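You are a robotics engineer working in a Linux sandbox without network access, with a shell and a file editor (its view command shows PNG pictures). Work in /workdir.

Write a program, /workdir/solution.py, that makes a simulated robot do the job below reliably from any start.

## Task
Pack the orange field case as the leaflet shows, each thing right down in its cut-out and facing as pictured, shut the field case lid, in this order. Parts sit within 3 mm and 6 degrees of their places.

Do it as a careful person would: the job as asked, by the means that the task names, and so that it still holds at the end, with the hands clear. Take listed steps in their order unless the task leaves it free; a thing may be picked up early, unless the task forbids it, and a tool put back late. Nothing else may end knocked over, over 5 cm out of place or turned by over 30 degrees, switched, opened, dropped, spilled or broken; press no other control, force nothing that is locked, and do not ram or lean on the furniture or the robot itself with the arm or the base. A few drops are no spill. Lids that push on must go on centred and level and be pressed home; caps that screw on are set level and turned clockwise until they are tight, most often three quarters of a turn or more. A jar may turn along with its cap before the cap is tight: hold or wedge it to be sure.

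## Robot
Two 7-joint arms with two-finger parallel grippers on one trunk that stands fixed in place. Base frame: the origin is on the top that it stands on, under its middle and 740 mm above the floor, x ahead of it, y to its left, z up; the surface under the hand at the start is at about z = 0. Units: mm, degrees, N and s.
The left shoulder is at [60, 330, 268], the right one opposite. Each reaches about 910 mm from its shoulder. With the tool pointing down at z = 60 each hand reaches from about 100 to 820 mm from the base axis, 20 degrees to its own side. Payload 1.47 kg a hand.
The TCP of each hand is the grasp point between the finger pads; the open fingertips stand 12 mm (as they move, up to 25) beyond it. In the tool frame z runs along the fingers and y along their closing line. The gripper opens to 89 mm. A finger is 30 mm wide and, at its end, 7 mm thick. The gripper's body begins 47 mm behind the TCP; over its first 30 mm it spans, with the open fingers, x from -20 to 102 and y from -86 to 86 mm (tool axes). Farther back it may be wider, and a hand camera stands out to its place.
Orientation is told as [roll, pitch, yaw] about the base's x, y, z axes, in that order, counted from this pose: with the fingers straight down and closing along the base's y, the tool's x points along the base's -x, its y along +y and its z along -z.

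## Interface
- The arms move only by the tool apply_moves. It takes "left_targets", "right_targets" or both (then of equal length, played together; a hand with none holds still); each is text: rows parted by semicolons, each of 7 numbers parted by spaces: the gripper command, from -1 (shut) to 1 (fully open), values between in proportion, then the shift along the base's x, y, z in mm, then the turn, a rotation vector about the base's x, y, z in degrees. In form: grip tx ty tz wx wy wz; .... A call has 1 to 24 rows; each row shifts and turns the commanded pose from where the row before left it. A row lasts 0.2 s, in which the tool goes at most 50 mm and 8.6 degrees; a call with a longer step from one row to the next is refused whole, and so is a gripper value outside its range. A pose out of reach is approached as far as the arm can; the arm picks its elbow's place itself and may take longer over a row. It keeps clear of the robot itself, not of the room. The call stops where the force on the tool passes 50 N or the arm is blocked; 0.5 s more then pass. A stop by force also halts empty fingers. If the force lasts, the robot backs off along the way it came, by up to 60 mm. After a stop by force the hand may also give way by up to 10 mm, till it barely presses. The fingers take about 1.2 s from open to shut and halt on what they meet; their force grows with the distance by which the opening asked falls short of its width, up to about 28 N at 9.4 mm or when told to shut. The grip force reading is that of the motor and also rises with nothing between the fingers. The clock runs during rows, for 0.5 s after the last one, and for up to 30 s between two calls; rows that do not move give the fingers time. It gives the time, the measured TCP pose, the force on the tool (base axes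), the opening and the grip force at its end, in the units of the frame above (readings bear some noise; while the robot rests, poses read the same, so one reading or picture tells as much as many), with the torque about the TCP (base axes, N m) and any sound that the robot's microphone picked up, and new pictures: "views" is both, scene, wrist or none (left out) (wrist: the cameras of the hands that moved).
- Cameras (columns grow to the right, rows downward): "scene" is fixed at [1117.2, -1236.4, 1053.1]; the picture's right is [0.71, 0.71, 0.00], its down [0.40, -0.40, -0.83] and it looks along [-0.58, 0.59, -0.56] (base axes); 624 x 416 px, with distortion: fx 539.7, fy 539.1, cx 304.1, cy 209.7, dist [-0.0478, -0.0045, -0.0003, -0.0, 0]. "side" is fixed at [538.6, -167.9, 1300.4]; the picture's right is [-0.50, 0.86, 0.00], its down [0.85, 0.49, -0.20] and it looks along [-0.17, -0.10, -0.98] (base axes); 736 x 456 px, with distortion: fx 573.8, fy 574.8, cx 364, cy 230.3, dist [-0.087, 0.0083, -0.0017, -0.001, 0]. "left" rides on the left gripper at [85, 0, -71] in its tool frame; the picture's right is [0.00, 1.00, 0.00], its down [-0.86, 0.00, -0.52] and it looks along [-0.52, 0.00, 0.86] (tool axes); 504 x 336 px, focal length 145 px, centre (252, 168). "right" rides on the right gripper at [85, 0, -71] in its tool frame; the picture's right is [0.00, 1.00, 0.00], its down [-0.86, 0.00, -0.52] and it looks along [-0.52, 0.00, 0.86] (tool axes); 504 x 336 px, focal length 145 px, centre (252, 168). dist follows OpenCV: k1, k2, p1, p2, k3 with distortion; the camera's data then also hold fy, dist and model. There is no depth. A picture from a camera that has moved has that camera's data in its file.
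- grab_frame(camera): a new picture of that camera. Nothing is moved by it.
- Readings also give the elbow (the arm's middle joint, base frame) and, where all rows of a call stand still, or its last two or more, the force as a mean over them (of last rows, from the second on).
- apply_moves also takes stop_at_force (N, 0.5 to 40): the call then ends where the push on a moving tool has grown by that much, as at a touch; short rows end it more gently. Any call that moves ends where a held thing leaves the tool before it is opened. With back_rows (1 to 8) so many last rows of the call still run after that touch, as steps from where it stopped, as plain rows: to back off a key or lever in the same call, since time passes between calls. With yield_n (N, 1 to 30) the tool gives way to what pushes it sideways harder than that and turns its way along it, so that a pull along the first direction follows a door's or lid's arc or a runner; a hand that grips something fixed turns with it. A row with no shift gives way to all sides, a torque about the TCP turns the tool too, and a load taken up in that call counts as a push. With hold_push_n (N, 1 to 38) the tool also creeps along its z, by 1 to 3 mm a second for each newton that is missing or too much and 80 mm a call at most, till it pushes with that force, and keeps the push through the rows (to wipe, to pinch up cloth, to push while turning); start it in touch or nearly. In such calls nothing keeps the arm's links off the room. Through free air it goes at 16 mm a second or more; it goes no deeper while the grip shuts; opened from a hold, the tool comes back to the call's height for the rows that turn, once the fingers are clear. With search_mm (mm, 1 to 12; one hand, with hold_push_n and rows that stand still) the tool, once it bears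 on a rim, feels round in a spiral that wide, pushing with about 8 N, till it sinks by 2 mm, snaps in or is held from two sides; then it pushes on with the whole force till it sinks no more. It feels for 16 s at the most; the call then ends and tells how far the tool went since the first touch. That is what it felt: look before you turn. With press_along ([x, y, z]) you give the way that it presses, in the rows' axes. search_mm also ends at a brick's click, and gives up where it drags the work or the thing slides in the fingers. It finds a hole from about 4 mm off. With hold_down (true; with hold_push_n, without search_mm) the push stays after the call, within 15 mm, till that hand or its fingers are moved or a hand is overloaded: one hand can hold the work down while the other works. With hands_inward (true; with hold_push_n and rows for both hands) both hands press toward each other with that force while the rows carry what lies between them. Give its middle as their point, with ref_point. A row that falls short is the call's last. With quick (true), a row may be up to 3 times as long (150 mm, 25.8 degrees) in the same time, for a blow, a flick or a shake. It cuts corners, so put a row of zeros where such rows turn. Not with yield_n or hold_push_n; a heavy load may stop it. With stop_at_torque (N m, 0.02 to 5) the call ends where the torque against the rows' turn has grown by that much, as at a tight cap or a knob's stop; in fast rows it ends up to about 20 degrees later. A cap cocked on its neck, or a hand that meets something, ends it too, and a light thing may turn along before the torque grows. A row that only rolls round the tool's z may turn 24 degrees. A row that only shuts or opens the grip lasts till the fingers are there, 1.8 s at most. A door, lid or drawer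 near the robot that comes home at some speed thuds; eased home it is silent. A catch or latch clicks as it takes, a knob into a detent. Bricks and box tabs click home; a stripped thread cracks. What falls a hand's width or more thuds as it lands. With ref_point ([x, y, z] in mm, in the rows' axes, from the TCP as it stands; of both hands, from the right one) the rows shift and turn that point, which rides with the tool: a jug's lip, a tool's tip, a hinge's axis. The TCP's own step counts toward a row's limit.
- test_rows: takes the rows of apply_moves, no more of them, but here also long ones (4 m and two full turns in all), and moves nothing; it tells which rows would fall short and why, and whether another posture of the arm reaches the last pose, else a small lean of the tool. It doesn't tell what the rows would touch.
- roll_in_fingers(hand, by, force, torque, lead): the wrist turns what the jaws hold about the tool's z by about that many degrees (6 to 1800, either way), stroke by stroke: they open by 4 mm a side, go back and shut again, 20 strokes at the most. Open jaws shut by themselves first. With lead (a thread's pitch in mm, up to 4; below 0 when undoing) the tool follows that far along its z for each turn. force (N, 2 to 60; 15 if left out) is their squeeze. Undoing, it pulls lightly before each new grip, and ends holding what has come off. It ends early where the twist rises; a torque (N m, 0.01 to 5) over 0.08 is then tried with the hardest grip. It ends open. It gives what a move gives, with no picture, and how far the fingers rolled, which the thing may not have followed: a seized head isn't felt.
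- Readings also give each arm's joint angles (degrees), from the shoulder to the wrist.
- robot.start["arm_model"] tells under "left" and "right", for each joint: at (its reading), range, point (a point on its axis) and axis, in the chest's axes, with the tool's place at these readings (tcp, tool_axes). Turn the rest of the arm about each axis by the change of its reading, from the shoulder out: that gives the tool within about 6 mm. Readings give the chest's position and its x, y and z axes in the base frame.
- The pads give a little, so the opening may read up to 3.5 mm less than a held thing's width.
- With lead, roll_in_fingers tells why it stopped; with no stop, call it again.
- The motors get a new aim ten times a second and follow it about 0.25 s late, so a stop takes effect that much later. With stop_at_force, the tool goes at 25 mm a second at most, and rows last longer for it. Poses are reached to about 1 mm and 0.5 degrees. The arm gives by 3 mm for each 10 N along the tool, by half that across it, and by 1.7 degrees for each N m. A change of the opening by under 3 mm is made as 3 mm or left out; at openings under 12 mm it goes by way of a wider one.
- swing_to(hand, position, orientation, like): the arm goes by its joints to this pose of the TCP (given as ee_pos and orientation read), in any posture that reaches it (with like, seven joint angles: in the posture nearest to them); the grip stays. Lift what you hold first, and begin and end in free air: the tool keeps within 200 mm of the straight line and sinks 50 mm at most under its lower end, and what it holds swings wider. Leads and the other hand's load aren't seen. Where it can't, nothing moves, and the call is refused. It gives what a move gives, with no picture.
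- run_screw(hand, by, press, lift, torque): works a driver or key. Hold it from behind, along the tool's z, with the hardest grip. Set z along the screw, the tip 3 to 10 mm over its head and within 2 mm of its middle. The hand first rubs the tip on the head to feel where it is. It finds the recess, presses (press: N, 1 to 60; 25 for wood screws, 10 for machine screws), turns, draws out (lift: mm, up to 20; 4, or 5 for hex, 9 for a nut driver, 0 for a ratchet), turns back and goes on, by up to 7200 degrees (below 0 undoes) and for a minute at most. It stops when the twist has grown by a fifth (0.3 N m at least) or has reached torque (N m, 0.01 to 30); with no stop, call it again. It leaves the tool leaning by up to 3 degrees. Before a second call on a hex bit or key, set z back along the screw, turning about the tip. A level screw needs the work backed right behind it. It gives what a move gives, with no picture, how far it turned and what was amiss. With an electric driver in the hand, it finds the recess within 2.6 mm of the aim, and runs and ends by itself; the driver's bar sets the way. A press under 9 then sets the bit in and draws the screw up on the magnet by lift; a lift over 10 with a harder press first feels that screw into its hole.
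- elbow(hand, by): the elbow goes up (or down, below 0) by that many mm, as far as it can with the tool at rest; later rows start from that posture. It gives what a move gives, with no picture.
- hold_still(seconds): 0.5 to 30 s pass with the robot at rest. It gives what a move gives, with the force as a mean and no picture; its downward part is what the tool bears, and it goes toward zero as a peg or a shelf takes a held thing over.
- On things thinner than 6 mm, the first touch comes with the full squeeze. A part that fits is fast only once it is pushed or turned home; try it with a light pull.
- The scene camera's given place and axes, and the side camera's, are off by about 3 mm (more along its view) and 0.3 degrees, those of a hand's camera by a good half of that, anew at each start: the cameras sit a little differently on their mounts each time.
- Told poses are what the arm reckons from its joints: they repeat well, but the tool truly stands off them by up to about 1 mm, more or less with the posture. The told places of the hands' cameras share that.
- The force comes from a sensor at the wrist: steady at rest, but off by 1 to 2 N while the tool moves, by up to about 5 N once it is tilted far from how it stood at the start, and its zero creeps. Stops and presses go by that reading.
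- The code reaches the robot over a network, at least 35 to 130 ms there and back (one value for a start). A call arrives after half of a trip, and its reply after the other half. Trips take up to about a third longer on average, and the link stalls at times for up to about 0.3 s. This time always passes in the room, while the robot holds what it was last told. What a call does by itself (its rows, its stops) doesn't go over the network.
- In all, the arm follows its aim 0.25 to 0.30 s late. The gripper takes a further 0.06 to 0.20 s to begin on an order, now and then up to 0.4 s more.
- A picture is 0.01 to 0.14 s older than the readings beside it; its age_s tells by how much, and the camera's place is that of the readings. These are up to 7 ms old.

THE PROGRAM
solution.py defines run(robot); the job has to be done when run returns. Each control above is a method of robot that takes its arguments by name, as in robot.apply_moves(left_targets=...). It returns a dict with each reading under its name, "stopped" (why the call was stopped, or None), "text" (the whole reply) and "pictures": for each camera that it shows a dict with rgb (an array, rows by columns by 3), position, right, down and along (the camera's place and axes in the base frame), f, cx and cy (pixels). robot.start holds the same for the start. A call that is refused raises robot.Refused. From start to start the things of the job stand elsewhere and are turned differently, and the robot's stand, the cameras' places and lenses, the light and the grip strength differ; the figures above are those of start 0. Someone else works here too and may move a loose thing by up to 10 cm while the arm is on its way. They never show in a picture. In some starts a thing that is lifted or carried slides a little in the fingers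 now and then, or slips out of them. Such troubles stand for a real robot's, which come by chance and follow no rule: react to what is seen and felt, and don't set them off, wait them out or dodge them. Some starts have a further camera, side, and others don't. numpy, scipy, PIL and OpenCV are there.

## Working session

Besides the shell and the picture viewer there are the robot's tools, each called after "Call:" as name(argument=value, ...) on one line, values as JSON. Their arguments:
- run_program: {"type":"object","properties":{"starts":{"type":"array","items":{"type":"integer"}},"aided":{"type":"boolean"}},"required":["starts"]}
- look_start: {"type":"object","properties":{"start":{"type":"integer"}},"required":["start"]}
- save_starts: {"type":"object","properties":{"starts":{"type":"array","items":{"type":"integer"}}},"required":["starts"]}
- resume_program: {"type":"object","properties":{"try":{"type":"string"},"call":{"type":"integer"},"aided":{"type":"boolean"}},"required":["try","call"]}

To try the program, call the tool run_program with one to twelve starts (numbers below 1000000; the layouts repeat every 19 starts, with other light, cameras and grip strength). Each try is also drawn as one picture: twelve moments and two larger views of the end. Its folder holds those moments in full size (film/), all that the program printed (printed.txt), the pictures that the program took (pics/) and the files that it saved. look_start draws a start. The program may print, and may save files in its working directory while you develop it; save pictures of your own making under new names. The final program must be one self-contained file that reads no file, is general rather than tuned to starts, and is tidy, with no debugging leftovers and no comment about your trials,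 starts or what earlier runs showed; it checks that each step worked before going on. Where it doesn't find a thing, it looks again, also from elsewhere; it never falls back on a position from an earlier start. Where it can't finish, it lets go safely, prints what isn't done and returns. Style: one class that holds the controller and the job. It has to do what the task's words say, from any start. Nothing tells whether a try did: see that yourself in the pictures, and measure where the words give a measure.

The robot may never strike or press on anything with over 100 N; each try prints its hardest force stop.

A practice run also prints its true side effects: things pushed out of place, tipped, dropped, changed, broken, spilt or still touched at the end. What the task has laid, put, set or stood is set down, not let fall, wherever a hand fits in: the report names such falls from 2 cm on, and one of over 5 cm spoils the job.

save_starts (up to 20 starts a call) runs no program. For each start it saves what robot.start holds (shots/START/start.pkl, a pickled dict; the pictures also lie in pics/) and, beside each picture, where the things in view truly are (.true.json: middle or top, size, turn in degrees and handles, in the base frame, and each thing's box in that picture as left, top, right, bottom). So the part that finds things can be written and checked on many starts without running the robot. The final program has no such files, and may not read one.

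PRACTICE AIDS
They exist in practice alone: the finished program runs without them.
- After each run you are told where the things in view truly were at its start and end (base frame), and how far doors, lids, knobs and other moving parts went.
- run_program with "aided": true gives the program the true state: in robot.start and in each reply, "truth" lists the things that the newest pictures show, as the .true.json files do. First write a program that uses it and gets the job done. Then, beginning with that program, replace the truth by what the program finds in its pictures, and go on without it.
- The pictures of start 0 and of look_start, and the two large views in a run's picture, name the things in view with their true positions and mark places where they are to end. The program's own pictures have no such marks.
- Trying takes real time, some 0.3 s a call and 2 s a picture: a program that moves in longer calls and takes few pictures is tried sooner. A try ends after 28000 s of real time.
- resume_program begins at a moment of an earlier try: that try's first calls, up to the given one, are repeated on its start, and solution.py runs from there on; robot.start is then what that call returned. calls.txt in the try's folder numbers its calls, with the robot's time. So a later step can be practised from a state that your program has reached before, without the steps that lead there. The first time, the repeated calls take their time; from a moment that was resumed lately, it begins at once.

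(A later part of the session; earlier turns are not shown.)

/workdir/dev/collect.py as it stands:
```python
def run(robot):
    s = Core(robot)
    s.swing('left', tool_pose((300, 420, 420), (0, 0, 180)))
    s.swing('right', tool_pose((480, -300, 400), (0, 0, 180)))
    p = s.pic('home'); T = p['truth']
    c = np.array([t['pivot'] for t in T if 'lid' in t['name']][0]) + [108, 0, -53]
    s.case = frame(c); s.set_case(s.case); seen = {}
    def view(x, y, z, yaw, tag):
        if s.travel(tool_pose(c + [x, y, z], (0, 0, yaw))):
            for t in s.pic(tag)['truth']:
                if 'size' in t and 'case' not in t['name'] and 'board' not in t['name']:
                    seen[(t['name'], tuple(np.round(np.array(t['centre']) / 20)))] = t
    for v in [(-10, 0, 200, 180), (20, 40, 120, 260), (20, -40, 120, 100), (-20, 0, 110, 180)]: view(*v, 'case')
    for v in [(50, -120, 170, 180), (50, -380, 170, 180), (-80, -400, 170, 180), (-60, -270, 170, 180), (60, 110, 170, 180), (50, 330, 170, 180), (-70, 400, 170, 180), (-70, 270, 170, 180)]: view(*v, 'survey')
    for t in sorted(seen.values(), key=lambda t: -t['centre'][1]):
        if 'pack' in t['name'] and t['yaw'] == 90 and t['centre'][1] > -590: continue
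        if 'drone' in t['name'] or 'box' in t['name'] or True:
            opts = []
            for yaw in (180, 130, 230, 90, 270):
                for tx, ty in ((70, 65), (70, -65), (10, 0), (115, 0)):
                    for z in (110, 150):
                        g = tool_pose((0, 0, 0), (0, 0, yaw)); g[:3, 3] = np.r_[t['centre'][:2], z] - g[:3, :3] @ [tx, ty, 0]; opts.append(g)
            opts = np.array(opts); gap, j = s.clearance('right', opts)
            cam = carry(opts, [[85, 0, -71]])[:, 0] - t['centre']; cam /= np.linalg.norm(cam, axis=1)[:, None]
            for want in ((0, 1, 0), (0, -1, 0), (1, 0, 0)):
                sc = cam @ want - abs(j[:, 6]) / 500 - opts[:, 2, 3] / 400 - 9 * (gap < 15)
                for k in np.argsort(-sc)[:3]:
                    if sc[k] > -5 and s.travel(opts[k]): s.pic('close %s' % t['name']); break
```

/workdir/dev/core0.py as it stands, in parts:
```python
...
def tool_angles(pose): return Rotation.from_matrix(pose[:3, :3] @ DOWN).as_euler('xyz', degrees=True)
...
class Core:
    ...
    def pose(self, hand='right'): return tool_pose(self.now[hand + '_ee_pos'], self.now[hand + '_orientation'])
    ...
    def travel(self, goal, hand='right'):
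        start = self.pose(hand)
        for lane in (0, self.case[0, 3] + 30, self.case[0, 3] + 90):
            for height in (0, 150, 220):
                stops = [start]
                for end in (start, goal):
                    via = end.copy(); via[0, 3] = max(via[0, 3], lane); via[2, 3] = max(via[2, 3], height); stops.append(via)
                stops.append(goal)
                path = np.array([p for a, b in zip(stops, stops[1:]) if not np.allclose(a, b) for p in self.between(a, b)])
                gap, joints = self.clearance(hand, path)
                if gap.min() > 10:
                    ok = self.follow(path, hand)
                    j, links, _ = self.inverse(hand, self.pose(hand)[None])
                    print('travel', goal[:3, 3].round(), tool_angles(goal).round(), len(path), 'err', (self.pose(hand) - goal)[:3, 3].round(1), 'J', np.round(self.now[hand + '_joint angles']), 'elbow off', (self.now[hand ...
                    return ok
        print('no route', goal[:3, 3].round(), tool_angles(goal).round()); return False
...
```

View /tmp/a.png

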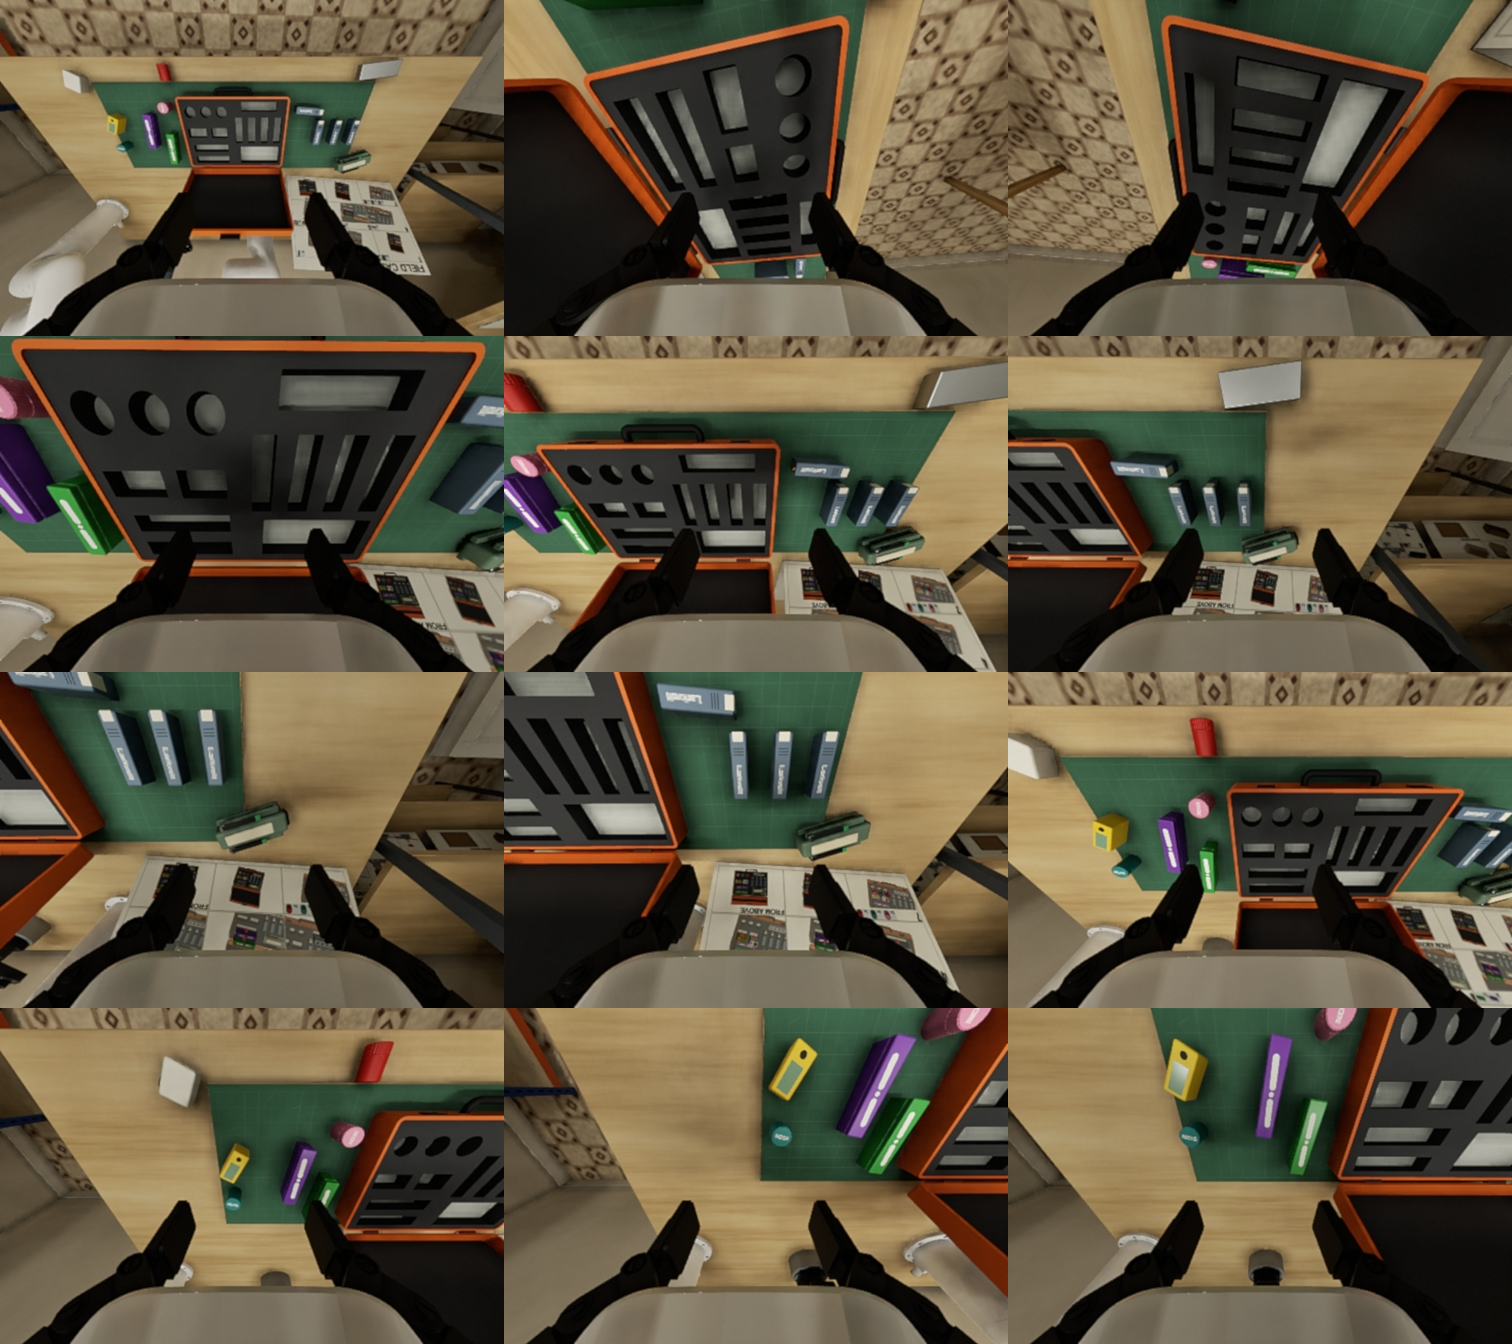

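```bash
cd /workdir/dev; python - <<'E'
s=open('core0.py').read()
s=s.replace("""                    print('travel', goal[:3, 3].round(), tool_angles(goal).round(), len(path), 'err', (self.pose(hand) - goal)[:3, 3].round(1), 'J', np.round(self.now[hand + '_joint angles']), 'elbow off', (self.now[hand + '_elbow'] - links[0, 3]).round())
""","""                    off = self.now[hand + '_elbow'] - links[0, 3]
                    if np.linalg.norm(off) > 45 and goal[1, 3] > -350:
                        a = np.round(self.now[hand + '_joint angles']); t = self.now['time']; q = self.pose(hand)
                        try: self.now.update(self.robot.elbow(hand=hand, by=30))
                        except self.robot.Refused as e: print(e)
                        print('E', off.round(), a[:3], np.round(self.now[hand + '_joint angles'])[:3], (self.now[hand + '_elbow'] - links[0, 3]).round(), round(self.now['time'] - t, 1), (self.pose(hand) - q)[:3, 3].round(1))
""")
open('core0.py','w').write(s)
s=open('collect.py').read()
s=s.replace("(-10, 0, 200, 180)","(10, 0, 200, 180)")
open('collect.py','w').write(s)
E
cat core0.py collect.py > ../solution.py; python -c "print([19*(k+3)+k for k in range(19)])"
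```

```text
[57, 77, 97, 117, 137, 157, 177, 197, 217, 237, 257, 277, 297, 317, 337, 357, 377, 397, 417]
```

Call:
run_program(starts=[57,97,117,137,177,197,217,237], aided=true)

```text
start 57: the program ran to its end; ended at 126 s after 90 calls; force stops 0; side effects: field case lid is still touched; picture: runs/012_start57/film.png
truly, at the start (base frame, mm): folded travel drone middle [225.0, -525.0, 28.0], turned 90.0 degrees; spare flight pack middle [304.0, -606.0, 27.0], turned -77.0 degrees; spare flight pack middle [325.0, -553.0, 27.0], turned 90.0 degrees; spare flight pack middle [325.0, -501.0, 27.0], turned 90.0 degrees; spare flight pack middle [325.0, -449.0, 27.0], turned 90.0 degrees; green propeller box middle [215.0, 15.0, 28.0], turned 90.0 degrees; purple propeller box middle [270.0, 15.0, 28.0], turned 90.0 degrees; white action camera middle [481.0, 74.0, 25.0], turned 9.0 degrees; yellow cell checker middle [344.0, 70.0, 27.0], turned 29.0 degrees; red filter pot middle [327.0, -46.0, 28.0], turned 5.0 degrees; teal filter pot middle [265.0, 139.0, 28.0], turned 138.0 degrees; pink filter pot middle [480.0, -90.0, 19.0], turned 75.0 degrees; silver charging hub middle [443.0, -462.0, 27.0], turned 149.0 degrees; field case lid middle [168.0, -250.0, 156.0], turned to 102.0 degrees (shut 0.0, open 102.0); orange field case middle [332.0, -250.0, 31.0], turned 90.0 degrees; green kit board middle [320.0, -250.0, 5.0], turned 90.0 degrees
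truly, at the end (base frame, mm): folded travel drone middle [225.0, -525.0, 28.0], turned 90.0 degrees; spare flight pack middle [304.0, -606.0, 27.0], turned -77.0 degrees; spare flight pack middle [325.0, -553.0, 27.0], turned 90.0 degrees; spare flight pack middle [325.0, -501.0, 27.0], turned 90.0 degrees; spare flight pack middle [325.0, -449.0, 27.0], turned 90.0 degrees; green propeller box middle [215.0, 15.0, 28.0], turned 90.0 degrees; purple propeller box middle [270.0, 15.0, 28.0], turned 90.0 degrees; white action camera middle [481.0, 74.0, 25.0], turned 9.0 degrees; yellow cell checker middle [344.0, 70.0, 27.0], turned 29.0 degrees; red filter pot middle [327.0, -46.0, 28.0], turned 5.0 degrees; teal filter pot middle [265.0, 139.0, 28.0], turned 138.0 degrees; pink filter pot middle [480.0, -90.0, 19.0], turned 75.0 degrees; silver charging hub middle [443.0, -462.0, 27.0], turned 149.0 degrees; field case lid middle [171.0, -250.0, 157.0], turned to 100.3 degrees (shut 0.0, open 102.0); field case leaflet middle [21.0, -647.0, 133.0], turned 89.0 degrees; orange field case middle [332.0, -250.0, 31.0], turned 90.0 degrees
truly, parts that move: field case lid turns from 0 (shut) to 102 (open) degrees: 102 at the start, 93.6 to 102 on the way, 100.3 at the end
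E [ 46. -19.  -5.] [32. 18. 36.] [32. 18. 36.] [ 46. -19.  -5.] 1.0 [ 0.   0.1 -0.1]

start 97: the program ran to its end; ended at 133 s after 92 calls; force stops 0; side effects: none; picture: runs/012_start97/film.png
truly, at the start (base frame, mm): folded travel drone middle [325.0, -525.0, 28.0], turned 90.0 degrees; spare flight pack middle [425.0, -605.0, 27.0], turned 90.0 degrees; spare flight pack middle [425.0, -553.0, 27.0], turned 90.0 degrees; spare flight pack middle [425.0, -501.0, 27.0], turned 90.0 degrees; spare flight pack middle [425.0, -449.0, 27.0], turned 90.0 degrees; green propeller box middle [315.0, 15.0, 28.0], turned 90.0 degrees; purple propeller box middle [370.0, 15.0, 28.0], turned 90.0 degrees; white action camera middle [494.0, -51.0, 30.0], turned 161.0 degrees; yellow cell checker middle [455.0, 82.0, 27.0], turned -8.0 degrees; red filter pot middle [417.0, -44.0, 28.0], turned 150.0 degrees; teal filter pot middle [244.0, 104.0, 14.0], turned -90.0 degrees; pink filter pot middle [531.0, 124.0, 28.0], turned 50.0 degrees; silver charging hub middle [587.0, -505.0, 11.0], turned -87.0 degrees; field case lid middle [268.0, -250.0, 156.0], turned to 102.0 degrees (shut 0.0, open 102.0); orange field case middle [432.0, -250.0, 31.0], turned 90.0 degrees; green kit board middle [420.0, -250.0, 5.0], turned 90.0 degrees
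truly, at the end (base frame, mm): folded travel drone middle [325.0, -525.0, 28.0], turned 90.0 degrees; spare flight pack middle [425.0, -605.0, 27.0], turned 90.0 degrees; spare flight pack middle [425.0, -553.0, 27.0], turned 90.0 degrees; spare flight pack middle [425.0, -501.0, 27.0], turned 90.0 degrees; spare flight pack middle [425.0, -449.0, 27.0], turned 90.0 degrees; green propeller box middle [315.0, 15.0, 28.0], turned 90.0 degrees; purple propeller box middle [370.0, 15.0, 28.0], turned 90.0 degrees; white action camera middle [494.0, -51.0, 30.0], turned 161.0 degrees; yellow cell checker middle [455.0, 82.0, 27.0], turned -8.0 degrees; red filter pot middle [417.0, -44.0, 28.0], turned 150.0 degrees; teal filter pot middle [244.0, 104.0, 14.0], turned -90.0 degrees; pink filter pot middle [531.0, 124.0, 28.0], turned 50.0 degrees; silver charging hub middle [587.0, -505.0, 11.0], turned -87.0 degrees; field case lid middle [268.0, -250.0, 156.0], turned to 102.0 degrees (shut 0.0, open 102.0); field case leaflet middle [56.0, -643.0, 133.0], turned 98.0 degrees; orange field case middle [432.0, -250.0, 31.0], turned 90.0 degrees
truly, parts that move: field case lid turns from 0 (shut) to 102 (open) degrees: 102 at the start, 102 to 102 on the way, 102 at the end
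E [ 37. -37. -10.] [25. 45. 27.] [31. 43. 18.] [ 25. -25.  -5.] 1.1 [ 0.   0.  -0.1]

start 117: the program ran to its end; ended at 125 s after 89 calls; force stops 0; side effects: none; picture: runs/012_start117/film.png
truly, at the start (base frame, mm): folded travel drone middle [325.0, -525.0, 28.0], turned 90.0 degrees; spare flight pack middle [425.0, -605.0, 27.0], turned 90.0 degrees; spare flight pack middle [425.0, -553.0, 27.0], turned 90.0 degrees; spare flight pack middle [425.0, -501.0, 27.0], turned 90.0 degrees; spare flight pack middle [425.0, -449.0, 27.0], turned 90.0 degrees; green propeller box middle [315.0, 15.0, 28.0], turned 90.0 degrees; purple propeller box middle [385.0, 47.0, 28.0], turned -101.0 degrees; white action camera middle [577.0, 37.0, 26.0], turned -154.0 degrees; yellow cell checker middle [456.0, 91.0, 27.0], turned 15.0 degrees; red filter pot middle [377.0, 139.0, 28.0], turned 120.0 degrees; teal filter pot middle [430.0, -52.0, 28.0], turned 104.0 degrees; pink filter pot middle [506.0, 170.0, 14.0], turned -3.0 degrees; silver charging hub middle [555.0, -584.0, 27.0], turned -176.0 degrees; field case lid middle [268.0, -250.0, 156.0], turned to 102.0 degrees (shut 0.0, open 102.0); orange field case middle [432.0, -250.0, 31.0], turned 90.0 degrees; green kit board middle [420.0, -250.0, 5.0], turned 90.0 degrees
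truly, at the end (base frame, mm): folded travel drone middle [325.0, -525.0, 28.0], turned 90.0 degrees; spare flight pack middle [425.0, -605.0, 27.0], turned 90.0 degrees; spare flight pack middle [425.0, -553.0, 27.0], turned 90.0 degrees; spare flight pack middle [425.0, -501.0, 27.0], turned 90.0 degrees; spare flight pack middle [425.0, -449.0, 27.0], turned 90.0 degrees; green propeller box middle [315.0, 15.0, 28.0], turned 90.0 degrees; purple propeller box middle [385.0, 47.0, 28.0], turned -101.0 degrees; white action camera middle [577.0, 37.0, 26.0], turned -154.0 degrees; yellow cell checker middle [456.0, 91.0, 27.0], turned 15.0 degrees; red filter pot middle [377.0, 139.0, 28.0], turned 120.0 degrees; teal filter pot middle [430.0, -52.0, 28.0], turned 104.0 degrees; pink filter pot middle [506.0, 170.0, 14.0], turned -3.0 degrees; silver charging hub middle [555.0, -584.0, 27.0], turned -176.0 degrees; field case lid middle [268.0, -250.0, 156.0], turned to 102.0 degrees (shut 0.0, open 102.0); field case leaflet middle [125.0, -623.0, 133.0], turned 97.0 degrees; orange field case middle [432.0, -250.0, 31.0], turned 90.0 degrees
truly, parts that move: field case lid turns from 0 (shut) to 102 (open) degrees: 102 at the start, 102 to 102 on the way, 102 at the end
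E [ 39. -33. -10.] [31. 49. 28.] [36. 47. 18.] [ 25. -23.  -4.] 1.0 [ 0.4 -0.4  0.5]

start 137: the program ran to its end; ended at 141 s after 104 calls; force stops 0; side effects: none; picture: runs/012_start137/film.png
truly, at the start (base frame, mm): folded travel drone middle [275.0, -525.0, 28.0], turned 90.0 degrees; spare flight pack middle [375.0, -605.0, 27.0], turned 90.0 degrees; spare flight pack middle [375.0, -553.0, 27.0], turned 90.0 degrees; spare flight pack middle [388.0, -500.0, 27.0], turned 107.0 degrees; spare flight pack middle [478.0, -466.0, 27.0], turned 152.0 degrees; green propeller box middle [265.0, 15.0, 28.0], turned 90.0 degrees; purple propeller box middle [334.0, 21.0, 28.0], turned 77.0 degrees; white action camera middle [520.0, -19.0, 27.0], turned 158.0 degrees; yellow cell checker middle [392.0, 107.0, 27.0], turned -72.0 degrees; red filter pot middle [530.0, 52.0, 19.0], turned -132.0 degrees; teal filter pot middle [331.0, 112.0, 28.0], turned 117.0 degrees; pink filter pot middle [461.0, 35.0, 28.0], turned -79.0 degrees; silver charging hub middle [508.0, -572.0, 27.0], turned -17.0 degrees; field case lid middle [218.0, -250.0, 156.0], turned to 102.0 degrees (shut 0.0, open 102.0); orange field case middle [382.0, -250.0, 31.0], turned 90.0 degrees; green kit board middle [370.0, -250.0, 5.0], turned 90.0 degrees
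truly, at the end (base frame, mm): folded travel drone middle [275.0, -525.0, 28.0], turned 90.0 degrees; spare flight pack middle [375.0, -605.0, 27.0], turned 90.0 degrees; spare flight pack middle [375.0, -553.0, 27.0], turned 90.0 degrees; spare flight pack middle [388.0, -500.0, 27.0], turned 107.0 degrees; spare flight pack middle [478.0, -466.0, 27.0], turned 152.0 degrees; green propeller box middle [265.0, 15.0, 28.0], turned 90.0 degrees; purple propeller box middle [334.0, 21.0, 28.0], turned 77.0 degrees; white action camera middle [520.0, -19.0, 27.0], turned 158.0 degrees; yellow cell checker middle [392.0, 107.0, 27.0], turned -72.0 degrees; red filter pot middle [530.0, 52.0, 19.0], turned -132.0 degrees; teal filter pot middle [331.0, 112.0, 28.0], turned 117.0 degrees; pink filter pot middle [461.0, 35.0, 28.0], turned -79.0 degrees; silver charging hub middle [508.0, -572.0, 27.0], turned -17.0 degrees; field case lid middle [218.0, -250.0, 156.0], turned to 102.0 degrees (shut 0.0, open 102.0); field case leaflet middle [10.0, -649.0, 133.0], turned 90.0 degrees; orange field case middle [382.0, -250.0, 31.0], turned 90.0 degrees
truly, parts that move: field case lid turns from 0 (shut) to 102 (open) degrees: 102 at the start, 102 to 102 on the way, 102 at the end
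E [ 40. -25.  -4.] [26. 19. 34.] [26. 19. 34.] [ 40. -25.  -4.] 0.9 [0.1 0.  0.1]
E [ 37. -28.  -5.] [27. 24. 28.] [27. 24. 28.] [ 37. -29.  -5.] 0.9 [ 0.4 -0.6 -0.2]
E [ 27. -40.  -5.] [ 8. 26. 28.] [25. 23.  9.] [  8. -12.  -1.] 1.2 [-0.1  0.1 -1.2]

start 177: the program ran to its end; ended at 119 s after 89 calls; force stops 0; side effects: none; picture: runs/012_start177/film.png
truly, at the start (base frame, mm): folded travel drone middle [325.0, -525.0, 28.0], turned 90.0 degrees; spare flight pack middle [425.0, -605.0, 27.0], turned 90.0 degrees; spare flight pack middle [425.0, -553.0, 27.0], turned 90.0 degrees; spare flight pack middle [425.0, -501.0, 27.0], turned 90.0 degrees; spare flight pack middle [425.0, -449.0, 27.0], turned 90.0 degrees; green propeller box middle [315.0, 15.0, 28.0], turned 90.0 degrees; purple propeller box middle [368.0, 47.0, 28.0], turned 110.0 degrees; white action camera middle [398.0, -62.0, 30.0], turned -135.0 degrees; yellow cell checker middle [447.0, 47.0, 27.0], turned 17.0 degrees; red filter pot middle [475.0, 170.0, 14.0], turned 176.0 degrees; teal filter pot middle [582.0, -77.0, 19.0], turned 94.0 degrees; pink filter pot middle [541.0, 81.0, 28.0], turned 47.0 degrees; silver charging hub middle [554.0, -461.0, 27.0], turned 117.0 degrees; field case lid middle [268.0, -250.0, 156.0], turned to 102.0 degrees (shut 0.0, open 102.0); orange field case middle [432.0, -250.0, 31.0], turned 90.0 degrees; green kit board middle [420.0, -250.0, 5.0], turned 90.0 degrees
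truly, at the end (base frame, mm): folded travel drone middle [325.0, -525.0, 28.0], turned 90.0 degrees; spare flight pack middle [425.0, -605.0, 27.0], turned 90.0 degrees; spare flight pack middle [425.0, -553.0, 27.0], turned 90.0 degrees; spare flight pack middle [425.0, -501.0, 27.0], turned 90.0 degrees; spare flight pack middle [425.0, -449.0, 27.0], turned 90.0 degrees; green propeller box middle [315.0, 15.0, 28.0], turned 90.0 degrees; purple propeller box middle [368.0, 47.0, 28.0], turned 110.0 degrees; white action camera middle [398.0, -62.0, 30.0], turned -135.0 degrees; yellow cell checker middle [447.0, 47.0, 27.0], turned 17.0 degrees; red filter pot middle [475.0, 170.0, 14.0], turned 176.0 degrees; teal filter pot middle [582.0, -77.0, 19.0], turned 94.0 degrees; pink filter pot middle [541.0, 81.0, 28.0], turned 47.0 degrees; silver charging hub middle [554.0, -461.0, 27.0], turned 117.0 degrees; field case lid middle [268.0, -250.0, 156.0], turned to 102.0 degrees (shut 0.0, open 102.0); field case leaflet middle [121.0, -639.0, 133.0], turned 92.0 degrees; orange field case middle [432.0, -250.0, 31.0], turned 90.0 degrees
truly, parts that move: field case lid turns from 0 (shut) to 102 (open) degrees: 102 at the start, 102 to 102 on the way, 102 at the end
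E [ 44. -36. -10.] [30. 44. 28.] [36. 42. 19.] [ 28. -24.  -5.] 1.0 [-0.1 -0.2  0. ]

start 197: the program ran to its end; ended at 132 s after 97 calls; force stops 0; side effects: none; picture: runs/012_start197/film.png
truly, at the start (base frame, mm): folded travel drone middle [325.0, -525.0, 28.0], turned 90.0 degrees; spare flight pack middle [425.0, -605.0, 27.0], turned 90.0 degrees; spare flight pack middle [425.0, -553.0, 27.0], turned 90.0 degrees; spare flight pack middle [425.0, -501.0, 27.0], turned 90.0 degrees; spare flight pack middle [447.0, -447.0, 27.0], turned 53.0 degrees; green propeller box middle [365.0, -74.0, 28.0], turned 180.0 degrees; purple propeller box middle [372.0, 86.0, 28.0], turned 165.0 degrees; white action camera middle [581.0, 19.0, 25.0], turned 158.0 degrees; yellow cell checker middle [429.0, 13.0, 27.0], turned -53.0 degrees; red filter pot middle [489.0, 18.0, 28.0], turned -79.0 degrees; teal filter pot middle [515.0, 120.0, 28.0], turned 122.0 degrees; pink filter pot middle [459.0, -61.0, 28.0], turned 112.0 degrees; silver charging hub middle [578.0, -484.0, 24.0], turned 131.0 degrees; field case lid middle [268.0, -250.0, 156.0], turned to 102.0 degrees (shut 0.0, open 102.0)
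truly, at the end (base frame, mm): folded travel drone middle [325.0, -525.0, 28.0], turned 90.0 degrees; spare flight pack middle [425.0, -605.0, 27.0], turned 90.0 degrees; spare flight pack middle [425.0, -553.0, 27.0], turned 90.0 degrees; spare flight pack middle [425.0, -501.0, 27.0], turned 90.0 degrees; spare flight pack middle [447.0, -447.0, 27.0], turned 53.0 degrees; green propeller box middle [365.0, -74.0, 28.0], turned 180.0 degrees; purple propeller box middle [372.0, 86.0, 28.0], turned 165.0 degrees; white action camera middle [581.0, 19.0, 25.0], turned 158.0 degrees; yellow cell checker middle [429.0, 13.0, 27.0], turned -53.0 degrees; red filter pot middle [489.0, 18.0, 28.0], turned -79.0 degrees; teal filter pot middle [515.0, 120.0, 28.0], turned 122.0 degrees; pink filter pot middle [459.0, -61.0, 28.0], turned 112.0 degrees; silver charging hub middle [578.0, -484.0, 24.0], turned 131.0 degrees; field case lid middle [268.0, -250.0, 156.0], turned to 102.0 degrees (shut 0.0, open 102.0); field case leaflet middle [53.0, -629.0, 133.0], turned 99.0 degrees; orange field case middle [432.0, -250.0, 31.0], turned 90.0 degrees
truly, parts that move: field case lid turns from 0 (shut) to 102 (open) degrees: 102 at the start, 102 to 102 on the way, 102 at the end
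E [ 38. -38.  -8.] [25. 42. 26.] [32. 40. 17.] [ 24. -23.  -4.] 1.0 [-0.2  0.3 -0.3]

start 217: the program ran to its end; ended at 127 s after 89 calls; force stops 0; side effects: none; picture: runs/012_start217/film.png
truly, at the start (base frame, mm): folded travel drone middle [325.0, -525.0, 28.0], turned 90.0 degrees; spare flight pack middle [425.0, -605.0, 27.0], turned 90.0 degrees; spare flight pack middle [425.0, -553.0, 27.0], turned 90.0 degrees; spare flight pack middle [425.0, -501.0, 27.0], turned 90.0 degrees; spare flight pack middle [425.0, -449.0, 27.0], turned 90.0 degrees; green propeller box middle [315.0, 15.0, 28.0], turned 90.0 degrees; purple propeller box middle [370.0, 15.0, 28.0], turned 90.0 degrees; white action camera middle [580.0, -250.0, 21.0], turned 92.0 degrees; yellow cell checker middle [437.0, 89.0, 27.0], turned -97.0 degrees; red filter pot middle [369.0, 137.0, 28.0], turned 50.0 degrees; teal filter pot middle [432.0, 174.0, 14.0], turned 4.0 degrees; pink filter pot middle [594.0, 14.0, 14.0], turned -91.0 degrees; silver charging hub middle [575.0, -535.0, 24.0], turned -57.0 degrees; field case lid middle [268.0, -250.0, 156.0], turned to 102.0 degrees (shut 0.0, open 102.0)
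truly, at the end (base frame, mm): folded travel drone middle [325.0, -525.0, 28.0], turned 90.0 degrees; spare flight pack middle [425.0, -605.0, 27.0], turned 90.0 degrees; spare flight pack middle [425.0, -553.0, 27.0], turned 90.0 degrees; spare flight pack middle [425.0, -501.0, 27.0], turned 90.0 degrees; spare flight pack middle [425.0, -449.0, 27.0], turned 90.0 degrees; green propeller box middle [315.0, 15.0, 28.0], turned 90.0 degrees; purple propeller box middle [370.0, 15.0, 28.0], turned 90.0 degrees; white action camera middle [580.0, -250.0, 21.0], turned 92.0 degrees; yellow cell checker middle [437.0, 89.0, 27.0], turned -97.0 degrees; red filter pot middle [369.0, 137.0, 28.0], turned 50.0 degrees; teal filter pot middle [432.0, 174.0, 14.0], turned 4.0 degrees; pink filter pot middle [594.0, 14.0, 14.0], turned -91.0 degrees; silver charging hub middle [575.0, -535.0, 24.0], turned -57.0 degrees; field case lid middle [268.0, -250.0, 156.0], turned to 102.0 degrees (shut 0.0, open 102.0); field case leaflet middle [103.0, -629.0, 133.0], turned 83.0 degrees; orange field case middle [432.0, -250.0, 31.0], turned 90.0 degrees
truly, parts that move: field case lid turns from 0 (shut) to 102 (open) degrees: 102 at the start, 102 to 102 on the way, 102 at the end
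E [ 48. -35. -10.] [31. 39. 29.] [38. 37. 20.] [ 33. -25.  -4.] 1.1 [ 0.9 -0.6  0.2]

start 237: the program ran to its end; ended at 118 s after 89 calls; force stops 0; side effects: none; picture: runs/012_start237/film.png
truly, at the start (base frame, mm): folded travel drone middle [325.0, -525.0, 28.0], turned 90.0 degrees; spare flight pack middle [425.0, -605.0, 27.0], turned 90.0 degrees; spare flight pack middle [425.0, -553.0, 27.0], turned 90.0 degrees; spare flight pack middle [425.0, -501.0, 27.0], turned 90.0 degrees; spare flight pack middle [425.0, -449.0, 27.0], turned 90.0 degrees; green propeller box middle [510.0, 133.0, 28.0], turned -146.0 degrees; purple propeller box middle [370.0, 15.0, 28.0], turned 90.0 degrees; white action camera middle [435.0, -25.0, 30.0], turned 90.0 degrees; yellow cell checker middle [435.0, 60.0, 27.0], turned 90.0 degrees; red filter pot middle [491.0, 33.0, 28.0], turned -38.0 degrees; teal filter pot middle [392.0, 167.0, 14.0], turned -180.0 degrees; pink filter pot middle [578.0, -117.0, 19.0], turned 172.0 degrees; silver charging hub middle [543.0, -611.0, 27.0], turned -96.0 degrees; field case lid middle [268.0, -250.0, 156.0], turned to 102.0 degrees (shut 0.0, open 102.0); orange field case middle [432.0, -250.0, 31.0], turned 90.0 degrees; green kit board middle [420.0, -250.0, 5.0], turned 90.0 degrees
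truly, at the end (base frame, mm): folded travel drone middle [325.0, -525.0, 28.0], turned 90.0 degrees; spare flight pack middle [425.0, -605.0, 27.0], turned 90.0 degrees; spare flight pack middle [425.0, -553.0, 27.0], turned 90.0 degrees; spare flight pack middle [425.0, -501.0, 27.0], turned 90.0 degrees; spare flight pack middle [425.0, -449.0, 27.0], turned 90.0 degrees; green propeller box middle [510.0, 133.0, 28.0], turned -146.0 degrees; purple propeller box middle [370.0, 15.0, 28.0], turned 90.0 degrees; white action camera middle [435.0, -25.0, 30.0], turned 90.0 degrees; yellow cell checker middle [435.0, 60.0, 27.0], turned 90.0 degrees; red filter pot middle [491.0, 33.0, 28.0], turned -38.0 degrees; teal filter pot middle [392.0, 167.0, 14.0], turned -180.0 degrees; pink filter pot middle [578.0, -117.0, 19.0], turned 172.0 degrees; silver charging hub middle [543.0, -611.0, 27.0], turned -96.0 degrees; field case lid middle [268.0, -250.0, 156.0], turned to 102.0 degrees (shut 0.0, open 102.0); orange field case middle [432.0, -250.0, 31.0], turned 90.0 degrees; green kit board middle [420.0, -250.0, 5.0], turned 90.0 degrees
truly, parts that move: field case lid turns from 0 (shut) to 102 (open) degrees: 102 at the start, 102 to 102 on the way, 102 at the end
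E [ 49. -32.  -9.] [32. 34. 30.] [38. 32. 21.] [ 34. -22.  -4.] 1.1 [ 0.1 -0.1  0. ]
```

```bash
cd /workdir/dev; sed -i 's/if np.linalg.norm(off) > 45 and goal\[1, 3\] > -350:/if False:/' core0.py; cat core0.py collect.py > ../solution.py
```

```text
(no output)
```

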